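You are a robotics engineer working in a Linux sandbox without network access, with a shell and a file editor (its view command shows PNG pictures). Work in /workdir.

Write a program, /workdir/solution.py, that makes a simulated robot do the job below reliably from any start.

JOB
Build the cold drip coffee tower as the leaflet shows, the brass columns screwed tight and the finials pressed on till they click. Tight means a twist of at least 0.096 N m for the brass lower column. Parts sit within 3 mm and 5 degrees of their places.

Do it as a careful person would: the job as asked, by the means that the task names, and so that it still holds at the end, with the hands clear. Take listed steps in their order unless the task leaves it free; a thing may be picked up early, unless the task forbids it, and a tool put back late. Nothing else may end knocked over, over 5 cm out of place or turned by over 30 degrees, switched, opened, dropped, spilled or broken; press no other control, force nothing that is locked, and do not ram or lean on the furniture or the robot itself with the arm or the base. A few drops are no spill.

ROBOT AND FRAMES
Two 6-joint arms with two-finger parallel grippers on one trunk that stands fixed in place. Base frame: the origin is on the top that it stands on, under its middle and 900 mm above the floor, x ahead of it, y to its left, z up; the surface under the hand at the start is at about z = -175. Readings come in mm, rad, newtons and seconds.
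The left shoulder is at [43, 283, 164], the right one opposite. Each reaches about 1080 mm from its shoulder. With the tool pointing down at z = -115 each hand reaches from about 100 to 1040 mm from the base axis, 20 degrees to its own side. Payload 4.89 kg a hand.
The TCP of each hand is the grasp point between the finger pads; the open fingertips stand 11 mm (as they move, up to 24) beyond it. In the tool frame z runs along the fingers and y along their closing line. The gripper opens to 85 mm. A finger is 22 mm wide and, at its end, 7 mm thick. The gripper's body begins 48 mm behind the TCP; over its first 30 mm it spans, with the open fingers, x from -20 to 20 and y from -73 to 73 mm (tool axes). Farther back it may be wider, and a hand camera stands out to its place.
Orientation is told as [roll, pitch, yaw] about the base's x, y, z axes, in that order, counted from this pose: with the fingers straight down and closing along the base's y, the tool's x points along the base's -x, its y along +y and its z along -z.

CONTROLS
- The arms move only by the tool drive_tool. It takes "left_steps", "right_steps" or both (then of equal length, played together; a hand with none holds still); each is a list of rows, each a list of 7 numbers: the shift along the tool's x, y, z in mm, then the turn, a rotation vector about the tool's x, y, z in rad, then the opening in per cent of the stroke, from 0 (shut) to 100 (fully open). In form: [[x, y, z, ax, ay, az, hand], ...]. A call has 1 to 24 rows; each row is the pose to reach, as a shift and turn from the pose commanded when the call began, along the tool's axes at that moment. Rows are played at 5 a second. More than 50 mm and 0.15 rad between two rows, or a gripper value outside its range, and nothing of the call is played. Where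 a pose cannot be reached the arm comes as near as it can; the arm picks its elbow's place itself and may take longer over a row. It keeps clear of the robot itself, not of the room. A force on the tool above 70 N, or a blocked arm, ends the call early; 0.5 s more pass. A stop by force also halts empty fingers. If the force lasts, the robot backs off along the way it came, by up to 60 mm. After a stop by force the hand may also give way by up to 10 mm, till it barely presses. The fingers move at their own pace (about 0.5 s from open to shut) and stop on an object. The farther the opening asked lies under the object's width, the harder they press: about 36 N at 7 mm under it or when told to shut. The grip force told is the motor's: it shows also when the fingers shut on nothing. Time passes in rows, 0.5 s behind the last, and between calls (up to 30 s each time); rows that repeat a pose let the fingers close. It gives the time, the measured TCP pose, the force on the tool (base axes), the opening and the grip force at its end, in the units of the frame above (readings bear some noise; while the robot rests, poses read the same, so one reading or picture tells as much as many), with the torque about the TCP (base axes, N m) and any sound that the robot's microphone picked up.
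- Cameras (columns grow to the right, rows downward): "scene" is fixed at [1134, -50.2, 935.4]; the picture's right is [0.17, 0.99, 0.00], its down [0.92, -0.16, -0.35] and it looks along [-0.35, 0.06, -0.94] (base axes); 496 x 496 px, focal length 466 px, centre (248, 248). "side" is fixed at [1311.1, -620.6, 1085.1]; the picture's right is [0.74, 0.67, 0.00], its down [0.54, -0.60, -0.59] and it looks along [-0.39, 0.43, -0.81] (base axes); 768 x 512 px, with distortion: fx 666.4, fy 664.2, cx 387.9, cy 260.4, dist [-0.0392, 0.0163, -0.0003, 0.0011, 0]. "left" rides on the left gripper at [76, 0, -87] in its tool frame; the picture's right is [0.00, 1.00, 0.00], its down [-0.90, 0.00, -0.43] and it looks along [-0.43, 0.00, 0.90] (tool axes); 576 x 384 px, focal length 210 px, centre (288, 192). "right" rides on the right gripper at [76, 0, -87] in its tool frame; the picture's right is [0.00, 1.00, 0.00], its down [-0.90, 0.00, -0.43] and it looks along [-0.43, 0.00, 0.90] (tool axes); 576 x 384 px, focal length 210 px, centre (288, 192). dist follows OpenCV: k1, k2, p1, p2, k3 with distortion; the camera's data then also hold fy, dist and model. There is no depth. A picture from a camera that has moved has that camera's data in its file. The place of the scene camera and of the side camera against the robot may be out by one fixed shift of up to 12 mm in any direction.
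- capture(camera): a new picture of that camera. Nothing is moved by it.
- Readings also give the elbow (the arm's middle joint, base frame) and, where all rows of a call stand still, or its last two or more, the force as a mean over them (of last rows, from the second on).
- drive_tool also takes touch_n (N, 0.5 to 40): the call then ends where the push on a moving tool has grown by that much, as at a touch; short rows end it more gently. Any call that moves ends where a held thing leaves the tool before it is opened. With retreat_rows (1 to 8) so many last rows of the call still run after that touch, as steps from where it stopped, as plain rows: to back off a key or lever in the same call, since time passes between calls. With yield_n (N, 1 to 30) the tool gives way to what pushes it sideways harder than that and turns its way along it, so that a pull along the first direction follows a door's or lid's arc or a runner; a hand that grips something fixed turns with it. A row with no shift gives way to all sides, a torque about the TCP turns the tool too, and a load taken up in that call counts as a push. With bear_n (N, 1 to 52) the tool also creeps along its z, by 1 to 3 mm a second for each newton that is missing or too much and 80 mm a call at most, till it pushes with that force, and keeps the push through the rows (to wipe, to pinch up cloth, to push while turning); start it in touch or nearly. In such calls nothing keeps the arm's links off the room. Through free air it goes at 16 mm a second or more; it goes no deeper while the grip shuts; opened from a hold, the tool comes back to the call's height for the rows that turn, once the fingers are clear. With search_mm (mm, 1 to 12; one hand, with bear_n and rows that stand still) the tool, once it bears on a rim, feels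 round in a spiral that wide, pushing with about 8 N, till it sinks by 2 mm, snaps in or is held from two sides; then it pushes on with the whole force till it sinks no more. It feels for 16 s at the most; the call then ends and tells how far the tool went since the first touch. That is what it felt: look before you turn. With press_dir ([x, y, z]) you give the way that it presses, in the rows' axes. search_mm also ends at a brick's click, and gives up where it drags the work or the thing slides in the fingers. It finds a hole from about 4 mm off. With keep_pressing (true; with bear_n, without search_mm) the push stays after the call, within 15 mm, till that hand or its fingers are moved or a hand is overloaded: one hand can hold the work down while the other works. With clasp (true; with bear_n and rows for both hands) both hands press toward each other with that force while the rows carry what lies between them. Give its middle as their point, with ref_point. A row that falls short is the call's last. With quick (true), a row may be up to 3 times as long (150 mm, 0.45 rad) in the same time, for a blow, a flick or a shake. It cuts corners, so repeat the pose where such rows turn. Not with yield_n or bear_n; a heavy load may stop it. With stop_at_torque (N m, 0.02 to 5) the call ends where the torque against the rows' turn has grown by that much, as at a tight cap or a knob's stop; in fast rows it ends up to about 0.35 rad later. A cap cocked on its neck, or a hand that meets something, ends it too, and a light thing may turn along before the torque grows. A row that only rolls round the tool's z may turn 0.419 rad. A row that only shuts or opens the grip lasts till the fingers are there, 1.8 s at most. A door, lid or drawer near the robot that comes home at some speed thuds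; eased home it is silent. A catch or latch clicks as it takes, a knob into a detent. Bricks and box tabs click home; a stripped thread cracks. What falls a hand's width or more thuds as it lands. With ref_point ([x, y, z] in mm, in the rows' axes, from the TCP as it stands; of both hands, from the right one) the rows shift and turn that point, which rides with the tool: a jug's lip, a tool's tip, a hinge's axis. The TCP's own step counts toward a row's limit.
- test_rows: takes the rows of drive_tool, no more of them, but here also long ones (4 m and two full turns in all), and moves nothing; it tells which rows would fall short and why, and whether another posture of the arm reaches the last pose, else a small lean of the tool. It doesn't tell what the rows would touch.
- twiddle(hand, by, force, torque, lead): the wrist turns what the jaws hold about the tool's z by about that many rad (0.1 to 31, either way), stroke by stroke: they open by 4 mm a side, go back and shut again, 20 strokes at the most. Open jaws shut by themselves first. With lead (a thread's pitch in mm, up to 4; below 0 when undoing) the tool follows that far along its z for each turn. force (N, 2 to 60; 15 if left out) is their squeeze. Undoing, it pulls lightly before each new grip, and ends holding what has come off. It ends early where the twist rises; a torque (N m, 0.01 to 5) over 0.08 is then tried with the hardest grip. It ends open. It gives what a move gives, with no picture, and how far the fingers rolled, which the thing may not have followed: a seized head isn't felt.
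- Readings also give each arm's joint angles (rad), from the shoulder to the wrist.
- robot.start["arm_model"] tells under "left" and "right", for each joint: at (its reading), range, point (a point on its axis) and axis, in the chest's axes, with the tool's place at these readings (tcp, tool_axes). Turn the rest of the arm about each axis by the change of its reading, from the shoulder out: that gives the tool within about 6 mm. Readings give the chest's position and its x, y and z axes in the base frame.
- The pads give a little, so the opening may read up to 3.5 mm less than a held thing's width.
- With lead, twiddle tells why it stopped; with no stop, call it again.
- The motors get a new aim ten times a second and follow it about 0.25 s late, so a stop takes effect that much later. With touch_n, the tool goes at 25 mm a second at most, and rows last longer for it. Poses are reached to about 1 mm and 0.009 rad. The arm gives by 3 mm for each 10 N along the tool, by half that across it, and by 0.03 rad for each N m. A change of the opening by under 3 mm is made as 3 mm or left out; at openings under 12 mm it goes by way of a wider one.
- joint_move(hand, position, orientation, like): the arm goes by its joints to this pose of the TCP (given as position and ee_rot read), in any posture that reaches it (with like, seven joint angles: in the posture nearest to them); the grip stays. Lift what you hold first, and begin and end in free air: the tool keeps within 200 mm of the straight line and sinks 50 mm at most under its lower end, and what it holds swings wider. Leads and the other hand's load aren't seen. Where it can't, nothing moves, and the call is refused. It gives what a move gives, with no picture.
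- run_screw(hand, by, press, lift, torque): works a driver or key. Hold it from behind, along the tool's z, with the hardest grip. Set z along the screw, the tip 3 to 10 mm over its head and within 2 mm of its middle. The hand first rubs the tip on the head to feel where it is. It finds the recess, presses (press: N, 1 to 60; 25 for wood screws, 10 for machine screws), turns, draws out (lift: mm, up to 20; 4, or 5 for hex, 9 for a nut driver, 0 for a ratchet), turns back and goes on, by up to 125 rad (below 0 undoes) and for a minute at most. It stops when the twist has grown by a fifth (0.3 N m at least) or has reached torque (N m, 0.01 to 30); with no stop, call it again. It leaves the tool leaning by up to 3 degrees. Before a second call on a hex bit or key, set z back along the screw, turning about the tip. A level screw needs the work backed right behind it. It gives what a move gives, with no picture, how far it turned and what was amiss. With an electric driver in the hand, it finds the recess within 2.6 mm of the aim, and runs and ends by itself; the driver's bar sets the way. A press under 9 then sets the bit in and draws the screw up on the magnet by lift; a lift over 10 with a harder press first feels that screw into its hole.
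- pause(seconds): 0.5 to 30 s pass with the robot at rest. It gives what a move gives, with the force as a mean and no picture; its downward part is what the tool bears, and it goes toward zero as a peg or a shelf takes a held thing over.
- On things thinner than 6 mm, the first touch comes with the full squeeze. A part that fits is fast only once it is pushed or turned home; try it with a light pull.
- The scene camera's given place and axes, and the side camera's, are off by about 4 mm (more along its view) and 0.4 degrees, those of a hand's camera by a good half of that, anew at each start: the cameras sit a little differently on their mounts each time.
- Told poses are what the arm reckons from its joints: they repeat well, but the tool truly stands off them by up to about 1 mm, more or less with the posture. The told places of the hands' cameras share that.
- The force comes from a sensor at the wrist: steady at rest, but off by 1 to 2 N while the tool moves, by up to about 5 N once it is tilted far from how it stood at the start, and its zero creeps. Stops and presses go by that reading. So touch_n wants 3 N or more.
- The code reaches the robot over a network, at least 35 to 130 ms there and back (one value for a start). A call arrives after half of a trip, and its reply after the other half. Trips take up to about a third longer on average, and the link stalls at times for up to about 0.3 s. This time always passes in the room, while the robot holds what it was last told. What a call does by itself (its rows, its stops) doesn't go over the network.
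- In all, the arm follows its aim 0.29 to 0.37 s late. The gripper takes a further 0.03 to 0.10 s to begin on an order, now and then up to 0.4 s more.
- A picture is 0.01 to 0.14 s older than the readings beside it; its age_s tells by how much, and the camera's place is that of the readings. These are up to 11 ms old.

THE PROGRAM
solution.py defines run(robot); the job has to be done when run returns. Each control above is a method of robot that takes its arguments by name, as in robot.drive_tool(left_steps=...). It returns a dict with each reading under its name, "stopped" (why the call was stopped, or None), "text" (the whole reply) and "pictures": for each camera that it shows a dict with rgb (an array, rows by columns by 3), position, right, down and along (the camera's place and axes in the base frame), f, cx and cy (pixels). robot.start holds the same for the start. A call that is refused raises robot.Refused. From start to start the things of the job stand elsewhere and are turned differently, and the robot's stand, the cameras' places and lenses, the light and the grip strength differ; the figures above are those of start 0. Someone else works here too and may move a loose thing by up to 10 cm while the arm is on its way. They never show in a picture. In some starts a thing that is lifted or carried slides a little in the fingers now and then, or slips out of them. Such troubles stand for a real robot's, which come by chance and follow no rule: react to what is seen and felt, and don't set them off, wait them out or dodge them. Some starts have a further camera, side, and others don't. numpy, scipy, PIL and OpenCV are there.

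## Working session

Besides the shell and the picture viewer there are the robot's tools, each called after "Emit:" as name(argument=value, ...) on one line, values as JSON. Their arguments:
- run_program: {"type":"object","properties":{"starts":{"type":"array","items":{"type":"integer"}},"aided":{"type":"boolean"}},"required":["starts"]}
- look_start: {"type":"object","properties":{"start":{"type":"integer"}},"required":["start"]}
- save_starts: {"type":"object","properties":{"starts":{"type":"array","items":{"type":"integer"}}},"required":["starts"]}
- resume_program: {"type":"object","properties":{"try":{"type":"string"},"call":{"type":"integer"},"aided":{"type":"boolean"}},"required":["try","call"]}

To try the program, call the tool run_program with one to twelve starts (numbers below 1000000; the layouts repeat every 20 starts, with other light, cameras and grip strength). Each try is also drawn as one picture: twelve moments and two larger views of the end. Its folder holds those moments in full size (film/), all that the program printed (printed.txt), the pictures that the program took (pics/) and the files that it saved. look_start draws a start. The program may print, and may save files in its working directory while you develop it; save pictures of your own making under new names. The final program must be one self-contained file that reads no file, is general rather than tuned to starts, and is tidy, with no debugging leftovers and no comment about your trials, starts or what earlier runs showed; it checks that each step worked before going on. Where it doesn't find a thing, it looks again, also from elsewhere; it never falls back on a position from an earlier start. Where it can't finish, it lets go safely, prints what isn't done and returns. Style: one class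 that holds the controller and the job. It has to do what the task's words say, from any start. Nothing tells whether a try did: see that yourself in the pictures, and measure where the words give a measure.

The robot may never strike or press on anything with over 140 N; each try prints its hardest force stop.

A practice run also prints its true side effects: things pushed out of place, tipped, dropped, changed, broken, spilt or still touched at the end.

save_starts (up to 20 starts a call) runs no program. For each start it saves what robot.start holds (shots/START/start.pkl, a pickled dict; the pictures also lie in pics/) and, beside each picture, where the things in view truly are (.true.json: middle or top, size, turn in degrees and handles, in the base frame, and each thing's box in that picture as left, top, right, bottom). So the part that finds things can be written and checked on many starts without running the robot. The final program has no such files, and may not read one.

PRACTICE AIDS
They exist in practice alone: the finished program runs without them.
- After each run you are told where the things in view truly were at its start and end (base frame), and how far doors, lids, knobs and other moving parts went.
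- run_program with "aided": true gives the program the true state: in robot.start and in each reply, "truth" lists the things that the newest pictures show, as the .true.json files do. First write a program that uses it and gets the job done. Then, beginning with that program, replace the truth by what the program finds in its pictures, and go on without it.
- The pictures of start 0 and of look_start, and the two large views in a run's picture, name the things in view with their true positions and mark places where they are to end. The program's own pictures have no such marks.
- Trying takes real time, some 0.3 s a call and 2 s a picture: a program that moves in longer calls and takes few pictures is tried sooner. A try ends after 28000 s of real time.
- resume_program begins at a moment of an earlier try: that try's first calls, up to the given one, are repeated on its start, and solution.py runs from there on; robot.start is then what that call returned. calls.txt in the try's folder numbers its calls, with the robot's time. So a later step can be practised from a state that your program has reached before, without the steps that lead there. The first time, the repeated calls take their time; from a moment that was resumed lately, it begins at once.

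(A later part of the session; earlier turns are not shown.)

View /workdir/runs/032_start245/film.png

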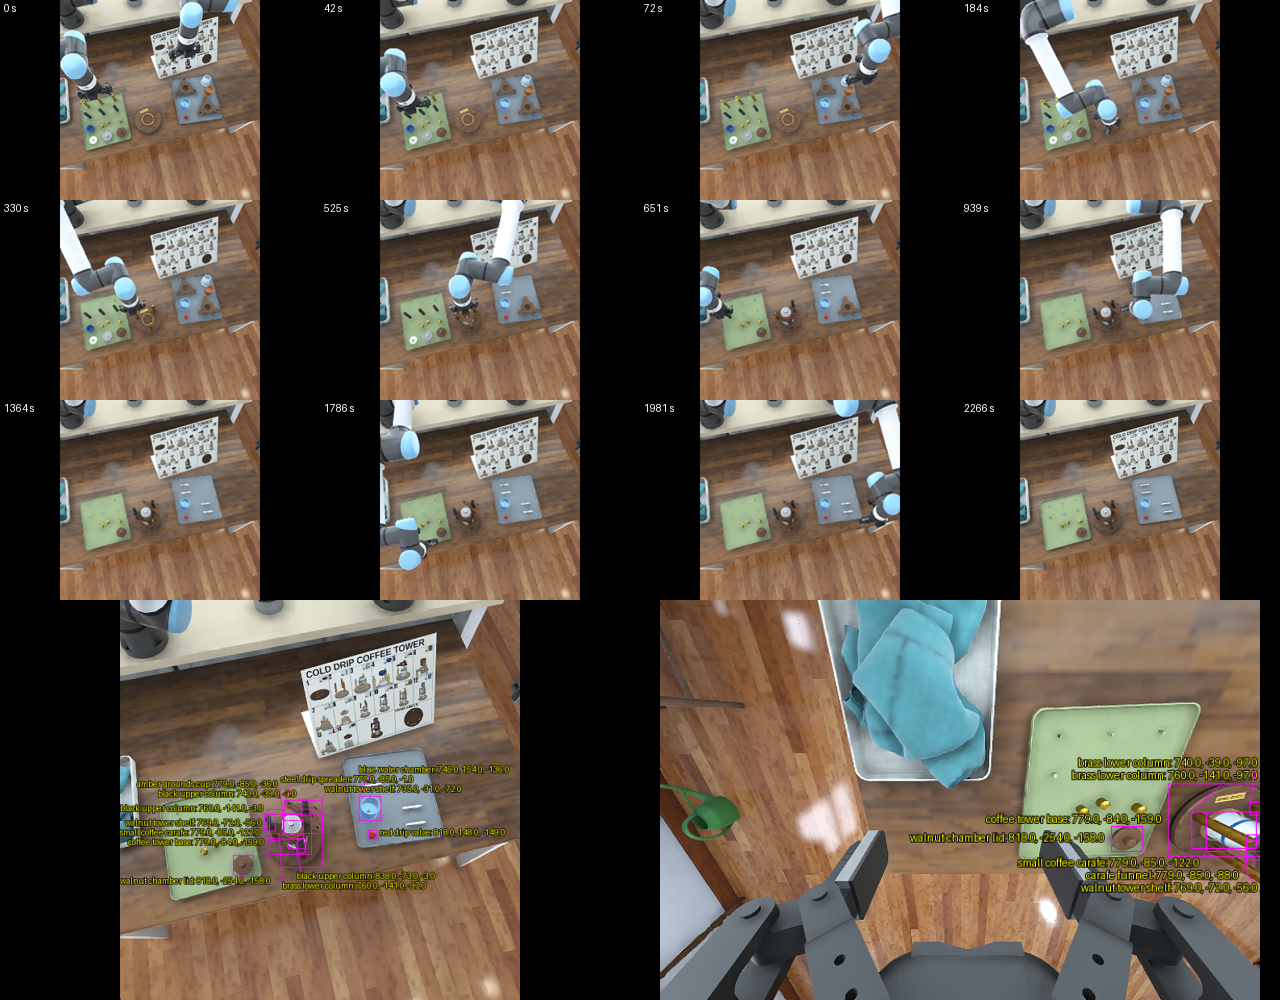

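View /workdir/runs/032_start246/film.png

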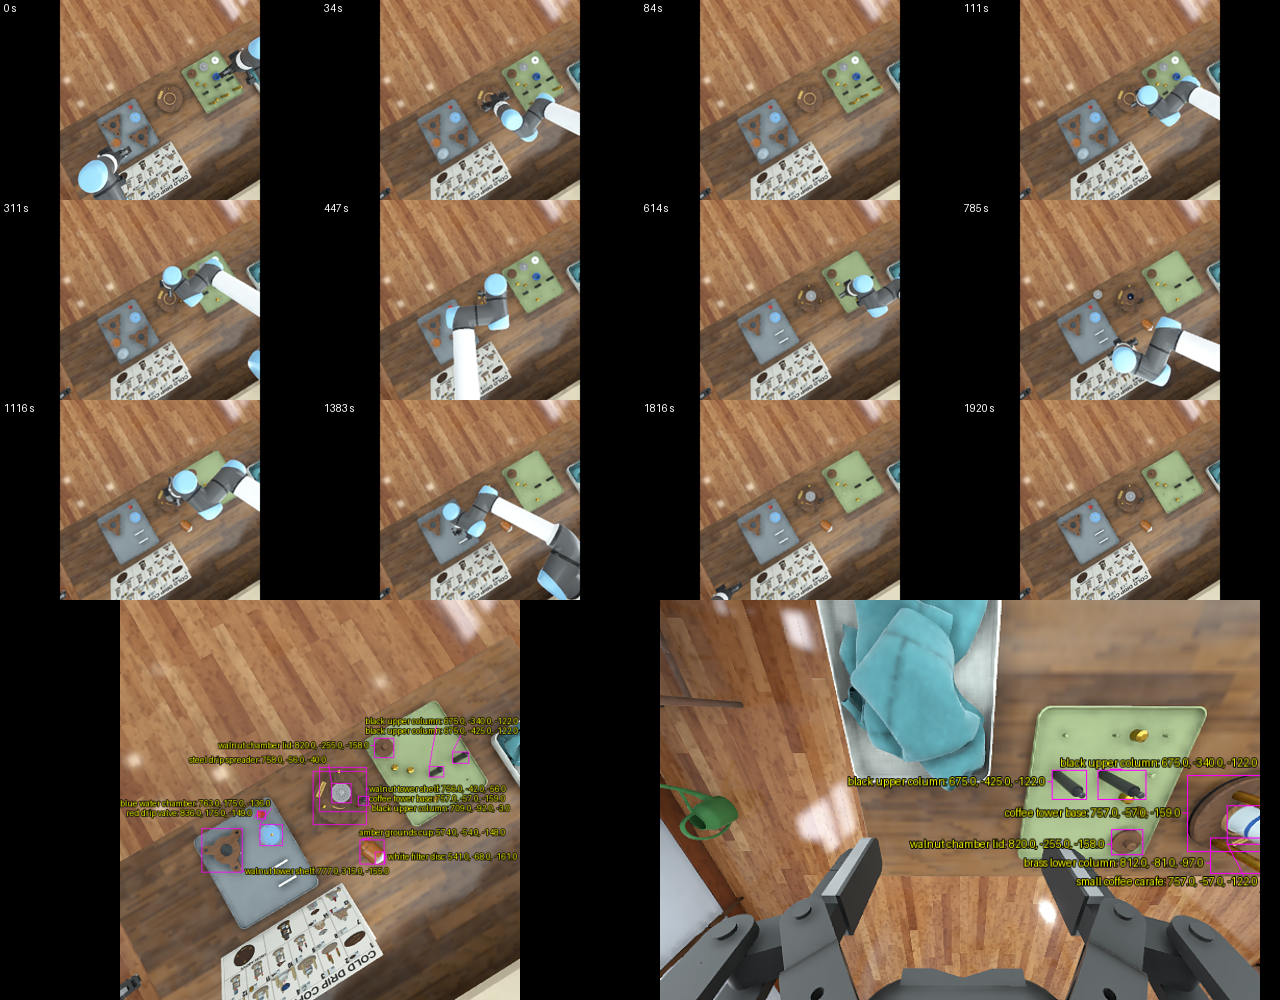

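```bash
cd /workdir && cat dev/p3_robot.py | sed -n 1,480p
```

```text
# ---------------------------------------------------------------- the job

TWIST = 0.15
THREAD_PITCH = 1.1
TRUSTED = 0.55
SEATED = 3.0
UPRIGHT = 0.5
CRAMPED = -3.0
MOST_LEAN = 1.05
NUDGES = ((0, 0), (0, 0), (1.5, 0), (-1.5, 0), (0, 1.5), (0, -1.5))

# Where the left hand's camera looks for the base and for its tray (the right one's at -y), where
# either looks for a lost part, and the slants (ahead, aside, pitch) at which it examines one.
MIDDLE_PLACES = np.array([(710, 60), (830, 150), (560, 200), (720, -120)])
TRAY_PLACES = np.array([(710, 310), (770, 420), (640, 440)])
TABLE_PLACES = np.vstack([grid([540, 780], np.linspace(-550, 550, 6)), grid([330], [-500, -250])])
SLANTS = ((0, 0, 0), (-0.2, 0.7, 0), (-0.65, 0, 0), (-0.2, -0.7, 0), (0.4, 0, 0.4))


def handling(hand, width, depth, entry, release=10.0, offset=0.0):
    """width, depth: what the fingers span and how far under the part's top their tips go;
    entry: how high over its seat the part can first touch; release: how far the fingers open;
    offset: the grip's distance from the part's axis."""
    return Record(hand=hand, width=width, depth=depth, entry=entry, release=release, offset=offset)


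HANDLING = {
    "brass column": handling("right", 17.6, 55, 12),
    "carafe": handling("left", 42, 10, 7),
    "funnel": handling("right", 47, 9, 9, release=8),
    "shelf": handling("left", 26, 9, 21, release=8, offset=28.0),
    "cup": handling("left", 54, 22, 14),
    "filter": handling("right", 12, 12, 42, release=4),
    "spreader": handling("right", 14, 12, 7),
    "black column": handling("right", 17.6, 50, 14),
    "finial": handling("right", 18.6, 15, 10),
    "chamber": handling("left", 59, 22, 14),
    "valve": handling("left", 11.6, 14, 53, release=5),
    "lid": handling("right", 18, 12, 7),
}

# Each step: the part, the earlier steps that carry it (0 is the base), its height over their
# undersides, and which of the base's three studs it takes, if any.
STEPS = [Record(number=number, kind=kind, carriers=carriers, height=height, stud=stud)
         for number, (kind, carriers, height, stud) in enumerate(
    [("brass column", [0], 20, k) for k in range(3)]
    + [("carafe", [0], 20, None), ("funnel", [4], 57, None), ("shelf", [1, 2, 3], 95, None),
       ("cup", [6], -5.5, None), ("filter", [7], 17.5, None), ("spreader", [7], 53, None)]
    + [("black column", [k], 103, None) for k in (1, 2, 3)]
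    + [("shelf", [10, 11, 12], 80, None)]
    + [("finial", [k], 88, None) for k in (10, 11, 12)]
    + [("chamber", [13], -5.5, None), ("valve", [17], 17.5, None), ("lid", [17], 64, None)], start=1)]
FASTENED = ("brass column", "finial")
FREE_STANDING = {"spreader": 0.7, "black column": 0.3}      # the least trust in one that is in place


def grasps_from_above(item):
    """Poses of the hand that grip a standing thing as it is to be put in, or else leaning."""
    how, axis = HANDLING[item.kind], item.R[:, 2]
    lean = turn(tilt(item.R) * unit(np.cross(UP, axis)))
    if how.offset:
        gaps = heading(lean.T @ item.R) + THIRD * (np.arange(3) + 0.5)
        ways = [(how.offset * radial(gap), wrap(gap + side * np.pi / 2)) for gap, side in grid(gaps, [1, -1])]
    else:
        ways = [(np.zeros(3), yaw) for yaw in span(2.4, 0.1)]
    for shallow, narrow, pitch in grid([0, 1], [0, 1], span(0.6, 0.3)):
        tips = item.shape.height - how.depth * (1 - 0.35 * shallow) + 6 * abs(pitch)
        for aside, yaw in ways:
            R = lean @ tool_down(yaw, pitch)
            yield option(item.p + lean @ (aside + tips * UP) - finger_reach(how.width) * R[:, 2], R,
                         how.width, how.width + (how.release if narrow else 15),
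                         2 * abs(yaw) + 5 * shallow + 4 * narrow + 20 * np.sqrt(abs(pitch)))


def will_stand(form, angle):
    return angle < form.tipping - 0.1


def grasps_across(item):
    """Poses of the hand that grip a fallen thing with the pads' low corners under its waist,
    at best leaning toward its top so that the wrist can stand it up. On the camera's side,
    the hand has less room to lean then."""
    form, axis = item.shape, item.R[:, 2]
    width = 2 * form.radius
    for azimuth in [bearing(axis)] if np.hypot(*axis[:2]) > 0.1 else span(3.0, 0.3):
        for side, lean, under, along in grid([1, -1], np.linspace(-0.6, 0.9, 11), [4.5, 7, 9.5, 14],
                                             [0, 0.15, -0.15]):
            yaw, left = wrap(azimuth + np.pi * (side < 0)), tilt(item.R) - lean
            R = tool_down(yaw, side * lean)
            corner = [-side * np.clip(25 * lean, -11, 11), 0, finger_reach(width)]
            p = item.p + (form.waist + along * form.height) * axis - under * UP - R @ corner
            cost = (15 * (not will_stand(form, left - MOST_LEAN)) + abs(yaw) + 2 * abs(lean)
                    + 12 * max(left - (0.65 if side > 0 else 0.85), 0)
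                    + 50 / under + 12 * abs(along - 0.1))
            yield option(p, R, width, width + 14, cost)


def set_downs(held, width, spot):
    """Poses of the hand that stand the held thing on the spot or, where the wrist cannot turn
    it so far, lay it there with room for a leaning grip."""
    form, (x, _, z) = held.shape, TOOL_DOWN @ held.R[:, 2]
    pitches = {np.clip(wrap(side * angle - np.arctan2(x, z)), -most, most)
               for angle, side, most in grid(form.tilts, [1, -1], [0.35, 0.55, 0.7, 0.85, MOST_LEAN])}
    for yaw, pitch in grid(span(2.4, 0.3), sorted(pitches)):
        R = tool_down(yaw, pitch)
        part = resting(held.kind, R @ held.R, spot)
        p, angle = part.p - R @ held.p, tilt(part.R)
        drop = max(spot[2] + 1.5 - p[2] - (gripper_balls(width)[:, :3] @ R[2]).min(), 0)
        cost, then = 30 * angle / form.tipping, []
        if not will_stand(form, angle):
            cost = 50 + 10 * angle + 40 * np.abs(np.subtract(form.tilts, angle)).min()
            again = tool_down(yaw, np.copysign(0.8, part.R[:, 2] @ radial(yaw)))
            then = [(at_height(spot, spot[2] + 35), again, width)]
        yield option(p + drop * UP, R, width, min(width + 12, STROKE), cost + drop + abs(yaw), then)


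def shoves(item, posts):
    """Poses of the shut hand from which it can push a thing to a place with more room around it."""
    middle, height = middle_of(item), bottom_of(item) + 6 + finger_reach(0)
    for azimuth, far in grid(span(3.0, 0.5), [45, 75]):
        way, steps = radial(azimuth), np.linspace(0, far, 5)[1:]
        swept = np.vstack([balls_of(moved(item, d * way + 3 * UP)) for d in steps])
        cost = (-3 * min(clearance(swept, posts), 0)
                - clearance(np.array([[*at_height(middle + far * way, height + 40), 30]]), posts, 60) / 3)
        p = at_height(middle - (((middle - skin_of(item)) @ way).max() + 20) * way, height)
        for yaw in span(1.5, 0.5):
            R = tool_down(yaw)
            yield option(p, R, 0.0, 0.0, cost + abs(yaw), [(p + (d + 8) * way, R, 0.0) for d in steps])


def askew(held):
    """By how many mm the far end of a held thing stands off where the fingers' line would have it."""
    return tilt(TOOL_DOWN @ held.R) * max(held.shape.height, held.shape.radius)


def sits(item, seat):
    """Whether a thing is in its place, where it may still wait to be screwed or pressed down."""
    period, highest = item.shape.period, 7 if item.kind in FASTENED else SEATED
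    turned = abs(wrap(heading(item.R) - heading(seat.R), period)) if period else 0.0
    return (level_distance(item.p, seat.p) < 2.5 and -SEATED < item.p[2] - seat.p[2] < highest
            and max(tilt(item.R), turned) < 0.08)


class TowerBuilder:
    """Drives the two arms and builds the tower."""

    def __init__(self, robot):
        self.robot = robot
        self.state = robot.start
        self.sounds = ""
        self.aim = {hand: self.pose(hand) for hand in SIDE}
        self.opening = {hand: STROKE for hand in SIDE}
        self.mount = {hand: np.zeros(6) for hand in SIDE}
        self.table_z = TABLE_Z
        self.fixtures = BENCH_POSTS
        self.loose = []
        self.tower = {}         # the fitted parts, by the numbers of their steps
        self.fallen = {}        # where parts stood that have left the tower, by the same numbers
        self.held = None        # the part in the fingers, in the tool's frame
        self.mislaid = None     # where to look first for the part of this step, once it is lost
        self.felt = []          # posts where the fingers were stopped in this step
        self.unclicked = 0      # how many finials are in place without a click having been heard

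    def fitted(self):
        return list(self.tower.values())

    def things(self):
        return self.loose + self.fitted()

    def to_do(self):
        return [step for step in STEPS if step.number not in self.tower]

    # ------------------------------------------------------------ moving

    def act(self, control, **arguments):
        self.state = control(**arguments)
        self.sounds += str(self.state.get("heard", ""))
        return self.state["stopped"]

    def pose(self, hand):
        R = Rotation.from_euler("xyz", self.state[hand + "_ee_rot"]).as_matrix() @ TOOL_DOWN
        return np.array(self.state[hand + "_position"], float), R

    def width(self, hand):
        return self.state[hand + "_gripper_width"]

    def push(self, hand):
        return self.state[hand + "_wrist_force"][2]

    def snapped(self):
        return "snap" in self.sounds or "click" in self.sounds

    def drive(self, hand, stops, opening=None, pace=45.0, hold=0, **options):
        """Moves through poses (p, R) in straight lines. Returns why it stopped early, or None."""
        if opening is not None:
            self.opening[hand] = float(np.clip(opening, 0, STROKE))
        path = [drawn_in(hand, p, R) for p, R in in_steps(self.aim[hand], stops, pace)]
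        path = in_steps(self.aim[hand], path + path[-1:] * hold, 49)
        while path:
            part, path = path[:24], path[24:]
            p0, R0 = self.aim[hand]
            rows = [[*((p - p0) @ R0).tolist(), *Rotation.from_matrix(R0.T @ R).as_rotvec().tolist(),
                     100 * self.opening[hand] / STROKE] for p, R in part]
            stop = self.act(self.robot.drive_tool, **{hand + "_steps": rows}, **options)
            astray = np.linalg.norm(self.pose(hand)[0] - part[-1][0]) > 25
            if not stop and (astray or "out of reach" in self.state["text"]):
                stop = "out of reach"
            self.aim[hand] = self.pose(hand) if stop else part[-1]
            if stop:
                return stop
        return None

    def rise(self, hand, height, **options):
        p, R = self.aim[hand]
        return self.drive(hand, [(at_height(p, height), R)], **options)

    def feel_down(self, hand, p, R, slow_from, touch=5):
        """Goes down to a pose, the last part of the way slowly, or until something is touched."""
        return (self.drive(hand, [(p + slow_from * UP, R)], pace=5, touch_n=touch)
                or self.drive(hand, [(p, R)], pace=2, touch_n=4))

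    def grip(self, hand, opening):
        self.drive(hand, [self.aim[hand]], opening)

    def safe_height(self, hand, p, R):
        """How high the TCP must be at this place for the hand and its load to pass over all."""
        balls = hand_balls(hand, p, R, 0.0)
        if self.held:
            balls = np.vstack([balls, balls_of(moved(self.held, p, R, np.zeros(3)))])
        skyline = max([self.table_z + 125] + [top_of(item) for item in self.things()])
        tall = self.fixtures[self.fixtures[:, 3] > skyline]
        over = cdist(balls[:, :2], tall[:, :2]) < balls[:, 3:] + tall[:, 2] + 25
        under = np.where(over, tall[:, 3], skyline).max(axis=1, initial=skyline)
        return p[2] + 20 + (under - balls[:, 2] + balls[:, 3]).max()

    def travel(self, hand, p, R, **options):
        """Goes to a pose over all that stands about, turning the wrist through its middle."""
        start, start_R = self.aim[hand]
        ways = [start_R, R]
        if angle_between(start_R, R) > 1.2 or abs(yaw_of(start_R) - yaw_of(R)) > 2:
            ways.insert(1, tool_down((yaw_of(start_R) + yaw_of(R)) / 2))
        direct = in_steps(self.aim[hand], list(zip(np.linspace(start, p, len(ways)), ways)), 45)
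        level = max(min(start[2], p[2]), *(self.safe_height(hand, *pose) for pose in direct))
        first, last = (at_height(q, max(q[2], level)) for q in (start, p))
        stops = list(zip(np.linspace(first, last, len(ways)), ways))
        return self.drive(hand, stops[int(first[2] < start[2] + 1):] + [(p, R)], **options)

    def press(self, hand, force, floor):
        """Pushes straight down in short steps, making up for the arm's give, until it bears
        the force, is down to the floor or has heard a click. Then it lets the push go."""
        (anchor, upright), rest = self.pose(hand), self.push(hand)
        for _ in range(20):
            (here, R), (p, aimed) = self.pose(hand), self.aim[hand]
            print("     press", (here - anchor).round(1), (p - anchor).round(1), self.state[hand + "_wrist_force"], self.sounds)  # DBG
            if self.push(hand) - rest > force or here[2] < floor or self.snapped():
                break
            if self.drive(hand, [(p + at_height(anchor - here, -2.5), upright @ R.T @ aimed)], hold=1):
                break
        unloaded = self.pose(hand)[0][2] + 0.3
        self.drive(hand, [(at_height(anchor, unloaded), upright)], pace=5, hold=1)

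    def obstacles(self, hand):
        """Posts (x, y, radius, top) for the table and all that is known to be in the hand's way."""
        return np.vstack([(0, 0, 3000, self.table_z), PARKED_POSTS * [1, -SIDE[hand], 1, 1],
                          self.fixtures, posts_of(self.things()), *self.felt])

    def park(self, hand):
        p = PARKED * [1, SIDE[hand], 1]
        if np.linalg.norm(self.aim[hand][0] - p) > 5:
            self.travel(hand, p, TOOL_DOWN)

    # ------------------------------------------------------------ seeing

    def look(self, hand):
        """A picture by the hand's camera, with the gripper covered and the tool's pose."""
        view = make_view(self.robot.capture(camera=hand)["pictures"][hand], self.mount[hand])
        view.R = view.told_axes.T @ LENS_AXES
        view.p = view.told_eye - view.R @ LENS
        self.aim[hand] = view.p, view.R
        for low, high in finger_boxes(self.width(hand)):
            cover(view, grid(*zip(low, high)) @ view.R.T + view.p)
        return view

    def look_from(self, hand, eye, R=TOOL_DOWN):
        self.park(OTHER[hand])
        self.travel(hand, eye - R @ LENS, R, opening=STROKE, hold=1)
        return self.look(hand)

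    def look_at(self, hand, place, height, ahead, aside=0.0, pitch=0.0):
        """A view of a place from this height over it, or from higher up if the hand needs room."""
        R, posts = tool_down(0, pitch), self.obstacles(hand)
        for raised in np.arange(height, 600, 20):
            p = drawn_in(hand, place + raised * np.array([ahead, aside, 1]) - R @ LENS, R)[0]
            if clearance(hand_balls(hand, p - 15 * UP, R, STROKE), posts, 25) >= 25:
                break
        return self.look_from(hand, p + R @ LENS, R)

    def overlook(self, hand, place):
        return self.look_at(hand, at_height(place, self.table_z), 340, -0.15)

    def note_leaflet(self):
        for hand in SIDE:
            self.park(hand)
        replies = self.robot.start, self.robot.capture(camera="scene")
        leaflet = find_leaflet([make_view(reply["pictures"]["scene"]) for reply in replies])
        print("leaflet", leaflet.p, round(heading(leaflet.R), 2))  # DBG
        self.fixtures = np.vstack([self.fixtures, posts_at(leaflet, LEAFLET_POSTS)])

    def find_base(self, hand):
        for place in MIDDLE_PLACES * [1, SIDE[hand]]:
            view = self.overlook(hand, place)
            found = standing(view, "base", self.table_z, 3)
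            if found and found[0].trust > TRUSTED:
                return found[0], view
        raise RuntimeError("the base is not to be seen")

    def calibrate(self, hand):
        """Finds the base, and from several views of it how the hand's camera sits."""
        for _ in range(4):
            base, view = self.find_base(hand)
            views, around = [view], 1.1 * SIDE[hand]
            for yaw, pitch, back, height in ((-around, 0, 25, 185), (0, 0.3, 65, 200),
                                             (0, -0.5, 120, 190), (around, 0, 25, 185)):
                eye = base.p - back * radial(yaw) + height * UP
                views.append(self.look_from(hand, eye, tool_down(yaw, pitch)))
            mount, base, share = fit_mount(views, base)
            print(hand, "calibrated", mount.round(4), base.p.round(1), round(share, 2))  # DBG
            if share > 0.72:
                if not self.tower:
                    self.table_z = base.p[2]
                base.p[2] = self.table_z
                self.mount[hand], self.tower[0] = mount, base
                return
        raise RuntimeError("the base could not be measured")

    def missing(self, kind):
        """How many things of a kind are still to be fitted and in no known place."""
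        return sum(step.kind == kind for step in self.to_do()) - sum(item.kind == kind for item in self.loose)

    def spot(self, view, item, reach):
        """A loose thing as the view shows it near its last place."""
        others = without(self.things(), item)
        return rated([view], near(view, item, reach, others), others)

    def take_stock(self, view, kinds):
        """Forgets the loose things that the view shows to be gone, notes the missing ones of these
        kinds that stand in it, and takes all known things out of the view."""
        for item in list(self.loose):
            if (level_distance(item.p, view.p) < 200
                    and in_sight(view, item, without(self.things(), item)) > 0.8
                    and self.spot(view, item, 3).trust < 0.35):
                print("  gone", item.kind, item.p.round(1))  # DBG
                self.loose = without(self.loose, item)
        for item in self.things():
            rub_out(view, item)
        found = [item for kind in kinds if self.missing(kind) > 0
                 for item in standing(view, kind, self.table_z, self.missing(kind) + 3)]
        for item in sorted(found, key=lambda item: -item.trust - item.shape.height / 1000):
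            if item.trust > TRUSTED and self.missing(item.kind) > 0:
                item = rated([view], item)
                if item.trust > TRUSTED:
                    print("  stock", item.kind, item.p.round(1), round(item.trust, 2))  # DBG
                    self.loose.append(item)
                    rub_out(view, item)

    def survey(self, hand):
        """Notes where the hand's tray and the things on it stand."""
        kinds, tray = [kind for kind, how in HANDLING.items() if how.hand == hand], None
        for place in TRAY_PLACES * [1, SIDE[hand]]:
            view = self.overlook(hand, place)
            tray = tray or find_tray(view, TRAY_COLOURS[hand], self.table_z)
            print("tray", hand, tray and (tray.p.round(1), round(heading(tray.R), 3)))  # DBG
            self.take_stock(view, kinds)
            if tray and not any(map(self.missing, kinds)):
                break
        if tray:
            posts = np.vstack([TRAY_POSTS, BASKET_POSTS]) if hand == "right" else TRAY_POSTS
            self.fixtures = np.vstack([self.fixtures, posts_at(tray, posts)])

    def hunches(self, view, seat):
        """Where in the view the part of this seat may lie, on the table or the tower, best first."""
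        form = seat.shape
        decks = [item.p[2] + item.shape.pieces[0].top for item in self.fitted() if item.shape.period]
        floors = ([(self.table_z + z, view.eye + [50, 0, 0], 200) for z in {TRAY_FLOOR, form.rest}]
                  + [(z, self.tower[0].p, 48) for z in decks + [seat.p[2] + HANDLING[seat.kind].entry]])
        found = [item for z, middle, reach in floors for angle in form.tilts + [0.45, 0.9] * bool(form.period)
                 for item in detect(view, attitudes(seat.kind, angle, z), middle, reach, 5)]
        return sorted((item for item in found if item.trust > 0.35),
                      key=lambda item: -support(view, item, ()) * item.trust)

    def examine(self, hunch, seat):
        """Looks at a suspected part from all sides. Returns it as it lies, with the trust in it."""
        middle, height = middle_of(hunch), 130 + min(hunch.shape.height, 65)
        hand = reaching(HANDLING[seat.kind].hand, middle, 60)
        others = [item for item in self.things() if level_distance(item.p, middle) < 200]
        views = [self.look_at(hand, middle, height, *slant) for slant in SLANTS]
        views.sort(key=lambda view: -round(in_sight(view, hunch, others), 1))
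        views = views[:2] + [view for view in views[2:] if in_sight(view, hunch, others) > 0.4]
        item = rated(views, hunch, others, ANY_WAY)
        if item.trust < 0.65 or not sits(item, seat):
            for view, other in product(views, others):
                cover_edges(view, other, without(others, other))
            item = recognise(views, hunch, others, self.table_z)
        item.examined = True
        print("  examined", item.kind, middle_of(item).round(1), "tilt", round(np.degrees(tilt(item.R)), 1), "az", round(np.degrees(bearing(item.R[:, 2]))), "bottom", round(bottom_of(item), 1), "trust", round(item.trust, 2), len(views), "views")  # DBG
        return item

    def search(self, seat, start):
        """Finds a part that is not where it was known, looking ever farther from the start."""
        dismissed = [middle_of(item) for item in self.things() if item.kind == seat.kind]

        def new(item, gap):
            middle = middle_of(item)
            return (abs(middle[1]) < 650 and height_near(self.fixtures, middle, 0) < self.table_z + 60
                    and all(np.linalg.norm(middle - other) > gap for other in dismissed))

        if level_distance(start, seat.p) < 100:
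            item = self.examine(seat, seat)
            if item.trust > TRUSTED and new(item, 8):
                return item
        for place in [start] + sorted(TABLE_PLACES, key=lambda place: level_distance(place, start)):
            view = self.overlook(reaching(HANDLING[seat.kind].hand, at_height(place, 0), 40), place)
            self.take_stock(view, [kind for kind in HANDLING if kind != seat.kind])
            hunches = self.hunches(view, seat)
            print("  hunches", [(middle_of(i).round().tolist(), round(np.degrees(tilt(i.R))), round(float(i.trust), 2), round(support(view, i, ()))) for i in hunches[:5]])  # DBG
            for hunch in islice((hunch for hunch in hunches if new(hunch, 15)), 3):
                item = self.examine(hunch, seat)
                if item.trust > 0.5 and new(item, 8):
                    return item
                dismissed.append(middle_of(hunch))
        raise RuntimeError(f"the {seat.kind} is not to be found")

    def find(self, seat):
        """The loose part for a seat: the known one nearest to the base, unless one is mislaid."""
        known = [item for item in self.loose if item.kind == seat.kind]
        if self.mislaid is not None:
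            return self.search(seat, self.mislaid)
        if not known:
            return self.search(seat, TRAY_PLACES[0] * [1, SIDE[HANDLING[seat.kind].hand]])
        item = min(known, key=lambda item: level_distance(item.p, self.tower[0].p))
        self.loose = without(self.loose, item)
        return item

    def follow_tower(self, view):
        """Moves the whole known tower to where the view shows it. Returns whether it does."""
        def shifted(tower, whole, seen):
            return [moved(item, seen.p - whole.p, seen.R, whole.p) for item in tower]

        tower, whole = self.fitted(), merged(self.fitted(), view.eye)
        seen, share = follow(view, whole, 5)
        print("  tower", (seen.p - whole.p).round(1), round(heading(seen.R), 3), round(share, 2))  # DBG
        if share < 0.45:
            rough = best_shift([view], whole, level_shifts(110, 2.5), stack(*span(0.6, 0.06)))[0]
            tower = shifted(tower, whole, rough)
            whole = merged(tower, view.eye)
            seen, share = follow(view, whole, 8)
            print("  tower moved", seen.p.round(1), round(heading(rough.R), 3), round(share, 2))  # DBG
            if share < 0.6:
                return False
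        self.tower = dict(zip(self.tower, shifted(tower, whole, seen)))
        return True

    def see_tower(self, hand):
        """A view in which the held part and the tower have been measured anew."""
        for _ in range(3):
            view = self.look(hand)
            if self.held:
                self.measure_held(view, sliding=True)
            if self.follow_tower(view):
                return view
            self.rise(hand, view.p[2] + 60, hold=1)
        raise RuntimeError("the tower is not to be seen")

    def follow_part(self, view, k, reach):
        """Measures anew where a part of the tower stands. Returns whether it is within reach."""
        item, share = follow(view, self.tower[k], 2, without(self.fitted(), self.tower[k]))
        print("  part", item.kind, item.p.round(1), (item.p - self.tower[k].p)[:2].round(1), round(heading(item.R), 3), round(share, 2))  # DBG
        there = share > 0.45 and level_distance(item.p, self.tower[k].p) < reach
```

```bash
cd /workdir && cat dev/p3_robot.py | sed -n 480,1000p
```

```text
        there = share > 0.45 and level_distance(item.p, self.tower[k].p) < reach
        if there:
            self.tower[k] = item
        return there

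    def measure_held(self, view, sliding):
        """Measures how the held part lies in the tool's frame: just after the grip its height
        is known, later on it may have slid along the pads or turned between them."""
        (x, y, z), none = view.R.T, np.zeros(3)
        before = moved(self.held, view.p, view.R, none)
        if sliding:
            slides = np.arange(-4, min(HANDLING[before.kind].depth, 36) + 3)
            shifts, turns = grid(span(5, 1.0), [0], slides), np.outer(span(0.3, 0.05), y)
            freedoms = [(*0.5 * x, *none), (*4 * z, *none), (*none, *0.03 * y)]
        else:
            shifts, turns = grid(span(3, 1.0), [0], [0]), STILL
            freedoms = [(*2 * x, *none), (*none, *0.005 * y)]
        freedoms.append((*0.3 * y, *none))
        if before.shape.period:
            freedoms += [(*none, *0.03 * z), (*none, *0.005 * x)]
        item, share = settle([view], before, freedoms)
        far, far_share = settle([view], best_shift([view], before, shifts @ view.R.T, turns)[0], freedoms)
        if far_share > share + 0.1:
            item, share = far, far_share
        held = moved(item, -view.p @ view.R, view.R.T, none)
        print("  held", held.p.round(1), "was", self.held.p.round(1), "tilt", np.degrees(Rotation.from_matrix(held.R @ self.held.R.T).as_rotvec()).round(1), round(share, 2), "far" * (item is far))  # DBG
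        if share > 0.6 and (not sliding or apart(view, before, item) > 1.0):
            self.held = held
        cover_thing(view, item)

    # ------------------------------------------------------------ taking a part

    def holds(self, hand):
        return abs(self.width(hand) - self.held.width) < 4

    def best_grasp(self, hand, item):
        fallen = tilt(item.R) > UPRIGHT and not item.shape.period
        return roomiest(hand, grasps_across(item) if fallen else grasps_from_above(item), self.obstacles(hand))

    def hover(self, hand, item, pose):
        """The height at which the hand is free over a thing."""
        highest = max(height_near(self.obstacles(hand), pose.p, 75), top_of(item) + 12)
        return highest + 15 + finger_reach(pose.opening)

    def take(self, hand, item, grasp):
        """Grips a loose part. Returns whether the fingers hold it."""
        p, R, hover = grasp.p, grasp.R, self.hover(hand, item, grasp)
        stop = self.travel(hand, at_height(p, hover), R, opening=grasp.opening, hold=1)
        seen = self.spot(self.look(hand), item, 8)
        print("take", item.kind, seen.p.round(1), round(float(seen.trust), 2), "yaw", round(yaw_of(R), 2), "lean", round(np.degrees(tilt(R @ TOOL_DOWN))), "room", round(grasp.room, 1), "cost", round(grasp.cost, 1), stop)  # DBG
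        if seen.trust > TRUSTED:
            turned = seen.R @ item.R.T
            item, p, R = seen, seen.p + turned @ (p - item.p), turned @ R
        elif not item.examined:
            return False
        stop = stop or self.drive(hand, [(at_height(p, hover), R)], pace=30)
        stop = stop or self.drive(hand, [(p, R)], pace=5, touch_n=5)
        here = self.pose(hand)[0]
        if np.linalg.norm(here - p) < 3:
            if stop:
                self.drive(hand, [(at_height(p, here[2] + 1), R)])
            self.grip(hand, 0)
            print("  width", self.width(hand), stop)  # DBG
            if abs(self.width(hand) - grasp.width) < 4:
                view, offset = self.look(hand), HANDLING[item.kind].offset
                self.held = moved(item, -view.p @ view.R, view.R.T, np.zeros(3))
                self.held.p[1] = np.copysign(offset, self.held.p[1])
                self.held.hand, self.held.width = hand, grasp.width
                self.measure_held(view, sliding=False)
                return True
            self.grip(hand, grasp.opening)
        print("  missed", (here - p).round(1), stop)  # DBG
        for side in (-1, 1):
            x, y, z = here + R @ [0, side * (grasp.opening / 2 + 4), finger_reach(grasp.opening)]
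            self.felt.append((x, y, 4.0, z + 3))
        self.rise(hand, max(hover, here[2]), pace=15)
        return False

    def free_spot(self, hand, posts):
        """A place on the table nearby that has room for a part and for either hand over it."""
        def merit(spot):
            balls = [hand_balls(either, spot + 40 * UP, TOOL_DOWN, STROKE) for either in SIDE]
            room = clearance(np.vstack([*balls, (*spot + 70 * UP, 70)]), posts[1:], 20)
            return room - level_distance(spot, self.aim[hand][0]) / 30

        return max(grid(np.arange(440, 570, 30), np.arange(-300, 0, 30), [self.table_z]), key=merit)

    def put_aside(self, hand):
        """Stands what the fingers hold on a free spot, as upright as may be, and lets go of it.
        Returns it as it was left there, or None if it is lost."""
        self.grip(hand, 0)
        opening, left = self.width(hand) + 12, None
        if self.width(hand) > 4:
            posts = self.obstacles(hand)
            poses = set_downs(self.held, self.width(hand), self.free_spot(hand, posts))
            pose = roomiest(hand, poses, posts)
            print("aside", pose.p.round(1), "yaw", round(yaw_of(pose.R), 2), "lean", round(np.degrees(tilt(pose.R @ TOOL_DOWN))), "part tilt", round(np.degrees(tilt(pose.R @ self.held.R)), 1), "room", round(pose.room, 1), "cost", round(pose.cost, 1))  # DBG
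            if not self.travel(hand, pose.p + 70 * UP, pose.R, pace=30, hold=1):
                self.feel_down(hand, pose.p - 6 * UP, pose.R, 16)
                print("  down", (self.pose(hand)[0] - pose.p).round(1), self.width(hand))  # DBG
                self.rise(hand, self.pose(hand)[0][2] + 0.3, hold=1)
                left = moved(self.held, pose.p, pose.R, np.zeros(3))
            elif self.width(hand) > 4:
                raise RuntimeError(f"the {self.held.kind} cannot be put down")
            self.grip(hand, opening)
        self.held, self.mislaid = None, self.aim[hand][0]
        self.rise(hand, self.aim[hand][0][2] + 70, pace=10)
        return left

    def clear_away(self, hand, neighbour, item):
        """Puts a loose part aside that keeps the hand from another. Returns whether it has tried."""
        others = without(self.loose, neighbour)
        self.loose, left = others + [item], None
        grasp = self.best_grasp(hand, neighbour)
        print("!! clear away", neighbour.kind, neighbour.p.round(), round(grasp.room, 1))  # DBG
        if grasp.room < CRAMPED:
            left = neighbour
        elif self.take(hand, neighbour, grasp):
            self.rise(hand, self.aim[hand][0][2] + 20, pace=10)
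            left = self.put_aside(hand)
        self.loose, self.mislaid = others + [left] * bool(left), item.p
        return left is not neighbour

    def shove(self, hand, item):
        """Pushes a part clear of what it lies against, if the shut fingers can get behind it."""
        posts = self.obstacles(hand)
        pose = roomiest(hand, shoves(item, posts), posts)
        end, hover = pose.stances[-1][0], self.hover(hand, item, pose)
        print("!! shove", item.kind, pose.p.round(), end.round(), round(pose.room, 1), round(pose.cost, 1))  # DBG
        if pose.room < 0:
            return False
        self.park(OTHER[hand])
        if not (self.travel(hand, at_height(pose.p, hover), pose.R, opening=0, hold=1)
                or self.drive(hand, [(pose.p, pose.R), (end, pose.R)], pace=5, touch_n=6)):
            self.drive(hand, [(end + 8 * unit(pose.p - end), pose.R)])
        self.mislaid = item.p + end - pose.p
        self.rise(hand, hover, pace=10)
        return True

    def make_room(self, hand, item, grasp):
        """Frees a part that the hand has no room to grip. Returns whether it has moved anything."""
        self.felt, balls = [], hand_balls(hand, grasp.p, grasp.R, grasp.opening)
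        neighbours = [other for other in self.loose if clearance(balls, posts_of([other])) < 0]
        hands = dict.fromkeys([hand, reaching(OTHER[hand], middle_of(item), 80)])
        return (any(self.clear_away(hand, other, item) for other in neighbours)
                or any(self.shove(either, item) for either in hands))

    # ------------------------------------------------------------ putting it in place

    def seat(self, step):
        """The part of a step as it is to stand. On the tower's axis it uses its play to keep to it."""
        kind, under = step.kind, [self.tower[k] for k in step.carriers]
        p = np.mean([item.p for item in under], axis=0) + step.height * UP
        if len(under) == 3:
            bearings = np.array([bearing(item.p - p) for item in under])
            return thing(kind, p, spin(np.angle(np.exp(3j * bearings).sum()) / 3))
        if step.stud is not None:
            return thing(kind, p + under[0].R @ column_places()[step.stud])
        off = at_height(self.tower[0].p - p, 0)
        distance = np.linalg.norm(off)
        return thing(kind, p + unit(off) * min(distance, 0.8) * (distance < 10))

    def placing_pose(self, seat, yaw):
        """The pose of the hand, near this yaw, that brings the held part to its seat."""
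        how, R = HANDLING[seat.kind], tool_down(yaw)
        if seat.shape.period:
            R = spin(wrap(heading(seat.R) - heading(R @ self.held.R), seat.shape.period)) @ R
        return option(seat.p - R @ self.held.p, R, how.width, how.width + how.release, 2 * abs(yaw_of(R)))

    def carry(self, hand, step):
        """Brings the held part to hover over its seat. Returns why it stopped early, or None."""
        seat = self.seat(step)
        posts = posts_of([item for k, item in self.tower.items() if k not in step.carriers])
        pose = roomiest(hand, [self.placing_pose(seat, yaw) for yaw in span(1.05, 0.087)], posts, 12.0)
        hang = pose.p[2] - seat.p[2]
        hover = max(max(map(top_of, self.fitted())) + 15, seat.p[2] + HANDLING[seat.kind].entry + 40)
        print("carry", seat.kind, "yaw", round(yaw_of(pose.R), 2), "room", round(pose.room, 1))  # DBG
        return self.travel(hand, at_height(pose.p, hover + hang), pose.R, pace=35, hold=1)

    def lower(self, hand, seat, nudge):
        """Lowers the hovering part onto its seat. Returns how high over it the part stays."""
        entry, (here, R) = HANDLING[seat.kind].entry, self.aim[hand]
        pose = self.placing_pose(seat, yaw_of(R))
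        p, R = pose.p + pose.R[:, :2] @ nudge, pose.R
        end = -8 if seat.kind in FASTENED else 0.7
        stop = (self.drive(hand, [(at_height(p, here[2]), R)], pace=30)
                or self.feel_down(hand, p + end * UP, R, min(entry + 6, 27) - end))
        gap = self.pose(hand)[0][2] - p[2]
        print("  touch", stop and stop[:40], (self.pose(hand)[0] - p).round(1), self.state[hand + "_wrist_force"])  # DBG
        if self.holds(hand) and seat.kind not in FASTENED and 2 < gap < entry + 2:
            self.press(hand, 10, p[2] + 0.5)
            gap = self.pose(hand)[0][2] - p[2]
        if stop and gap < 7:
            self.drive(hand, [(p + (gap + 0.2) * UP, R)])
        return gap

    def twiddle(self, hand, way, torque):
        stop = self.act(self.robot.twiddle, hand=hand, by=25 * way, force=20, torque=torque,
                        lead=THREAD_PITCH * way)
        self.aim[hand], self.opening[hand] = self.pose(hand), self.width(hand)
        print("  twiddle", self.state["fingers rolled"], stop, self.pose(hand)[0].round(1), self.width(hand))  # DBG
        return stop

    def screw(self, hand, gap):
        """Screws the held column down and tight. Returns whether it is; if not, it is undone."""
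        floor, rolled = self.pose(hand)[0][2] - gap, 0.0
        for _ in range(3):
            stop = self.twiddle(hand, 1, TWIST)
            rolled += self.state["fingers rolled"]
            if stop:
                break
        if stop and "torque asked" in stop and (rolled > 14 or self.pose(hand)[0][2] < floor + 1.5):
            return True
        self.unscrew(hand)
        return False

    def unscrew(self, hand):
        for _ in range(4):
            self.twiddle(hand, -1, 3 * TWIST)
            if self.holds(hand):
                return self.grip(hand, 0)
        self.held = None
        raise RuntimeError("a brass column is stuck on its stud")

    def insert(self, hand, step):
        """Sets the held part in its place, a brass column screwed tight. Returns whether it sits."""
        for nudge in NUDGES:
            stop = self.carry(hand, step)
            if not self.holds(hand):
                return False
            if stop:
                continue
            aimed, view = self.seat(step), self.see_tower(hand)
            if askew(self.held) > 2.5:
                return False
            for k in step.carriers:
                self.follow_part(view, k, 1.5)
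            seat = self.seat(step)
            if level_distance(seat.p, aimed.p) > 15:
                continue
            gap = self.lower(hand, seat, nudge)
            if not self.holds(hand):
                return False
            if seat.kind == "brass column":
                if -SEATED < gap < 7 and self.screw(hand, gap):
                    return True
            elif -SEATED < gap < (5.5 if seat.kind == "finial" else SEATED):
                return True
            self.rise(hand, view.p[2], pace=15)
        return False

    def let_go(self, hand, seat):
        how = HANDLING[seat.kind]
        self.grip(hand, how.width + how.release)
        self.held, self.mislaid = None, seat.p
        self.rise(hand, max(map(top_of, self.fitted() + [seat])) + 8 + finger_reach(how.width), pace=10)

    def snap_on(self, hand, finial):
        """Presses on a finial with the shut fingertips until it clicks."""
        p = finial.p + (finial.shape.height + finger_reach(0)) * UP
        R = tool_down(yaw_of(self.aim[hand][1]))
        self.travel(hand, p + 10 * UP, R, hold=1)
        self.grip(hand, 0)
        self.drive(hand, [(p - 3 * UP, R)], pace=2.5, touch_n=4)
        print("  top", (self.pose(hand)[0] - p).round(1))  # DBG
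        self.press(hand, 55, p[2] - 4)
        self.rise(hand, p[2] + 10, pace=10)

    def confirm(self, hand, step, seat):
        """Takes a part that has been let go of into the tower if it is seen to be in its place."""
        self.rise(hand, self.aim[hand][0][2] + 25, opening=STROKE, hold=1)
        self.tower[step.number] = seat
        view = self.see_tower(hand)
        there = self.follow_part(view, step.number, 2.5)
        if not (self.snapped() if seat.kind == "finial" else there):
            del self.tower[step.number]
        if seat.kind == "black column":
            self.forget_fallen(view)

    def forget_fallen(self, view):
        """Takes the free-standing parts out of the tower that the view shows to be knocked off."""
        for k, item in list(self.tower.items()):
            others = without(self.fitted(), item)
            if item.kind in FREE_STANDING and in_sight(view, item, others) > 0.3:
                seen = rated([view], item, others)
                print("  check", item.kind, (seen.p - item.p).round(1), round(seen.trust, 2))  # DBG
                if seen.trust < FREE_STANDING[item.kind]:
                    print("!! fallen", k, item.kind)  # DBG
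                    del self.tower[k]
                    self.fallen[k] = item.p

    def attempt(self, step):
        """One try at a step of the leaflet. A part that lies badly, or beyond the hand that is to
        fit it, is only put aside."""
        seat = self.seat(step)
        item = self.find(seat)
        self.mislaid, seated = item.p, sits(item, seat)
        fitter = reaching(HANDLING[seat.kind].hand, at_height(seat.p, top_of(seat) + 15), 10)
        hand = fitter if seated else reaching(fitter, middle_of(item), 40)
        self.park(OTHER[hand])
        if seated and item.kind != "brass column":
            if item.kind == "finial" and not self.snapped():
                self.snap_on(hand, item)
                self.unclicked += not self.snapped()
            self.tower[step.number] = moved(seat, at_height(item.p - seat.p, 0))
            return
        grasp = self.best_grasp(hand, item)
        if grasp.room < CRAMPED and not seated and self.make_room(hand, item, grasp):
            return
        if not self.take(hand, item, grasp):
            return
        if seated:
            done = self.screw(hand, item.p[2] - seat.p[2])
        else:
            self.rise(hand, self.aim[hand][0][2] + 20, pace=10)
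            done = hand == fitter and askew(self.held) < 2.5 and self.holds(hand) and self.insert(hand, step)
        if not done:
            self.put_aside(hand)
            return
        seat = self.seat(step)
        self.let_go(hand, seat)
        if seat.kind == "finial":
            self.snap_on(hand, seat)
        self.confirm(hand, step, seat)

    def fit(self, step):
        """Does one step of the leaflet, beginning anew where the part is missed or lost."""
        self.sounds, self.mislaid, self.felt = "", self.fallen.pop(step.number, None), []
        for _ in range(12):
            self.attempt(step)
            if step.number in self.tower:
                return
        raise RuntimeError(f"the {step.kind} could not be brought to its place")

    def give_up(self, trouble):
        """Says what is not done and puts down what a hand still holds."""
        print(f"Stopped: {trouble}. Not fitted:", ", ".join(step.kind for step in self.to_do()))
        if self.held:
            hand = self.held.hand
            try:
                self.put_aside(hand)
            except (RuntimeError, self.robot.Refused):
                self.drive(hand, [(at_height(self.aim[hand][0], self.table_z), self.aim[hand][1])],
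                           pace=5, touch_n=4)
                self.grip(hand, self.width(hand) + 12)

    def build(self):
        try:
            self.note_leaflet()
            for hand in ("right", "left"):
                self.calibrate(hand)
                self.survey(hand)
            for _ in range(len(STEPS) + 6):
                if self.to_do():
                    self.fit(self.to_do()[0])
            if self.to_do():
                raise RuntimeError("parts keep falling off the tower")
            print(f"All parts are fitted, but {self.unclicked} of the finials did not click."
                  if self.unclicked else "The tower is built.")
        except (RuntimeError, ValueError, self.robot.Refused) as trouble:
            self.give_up(trouble)
        for hand in SIDE:
            self.park(hand)


def run(robot):
    TowerBuilder(robot).build()
```

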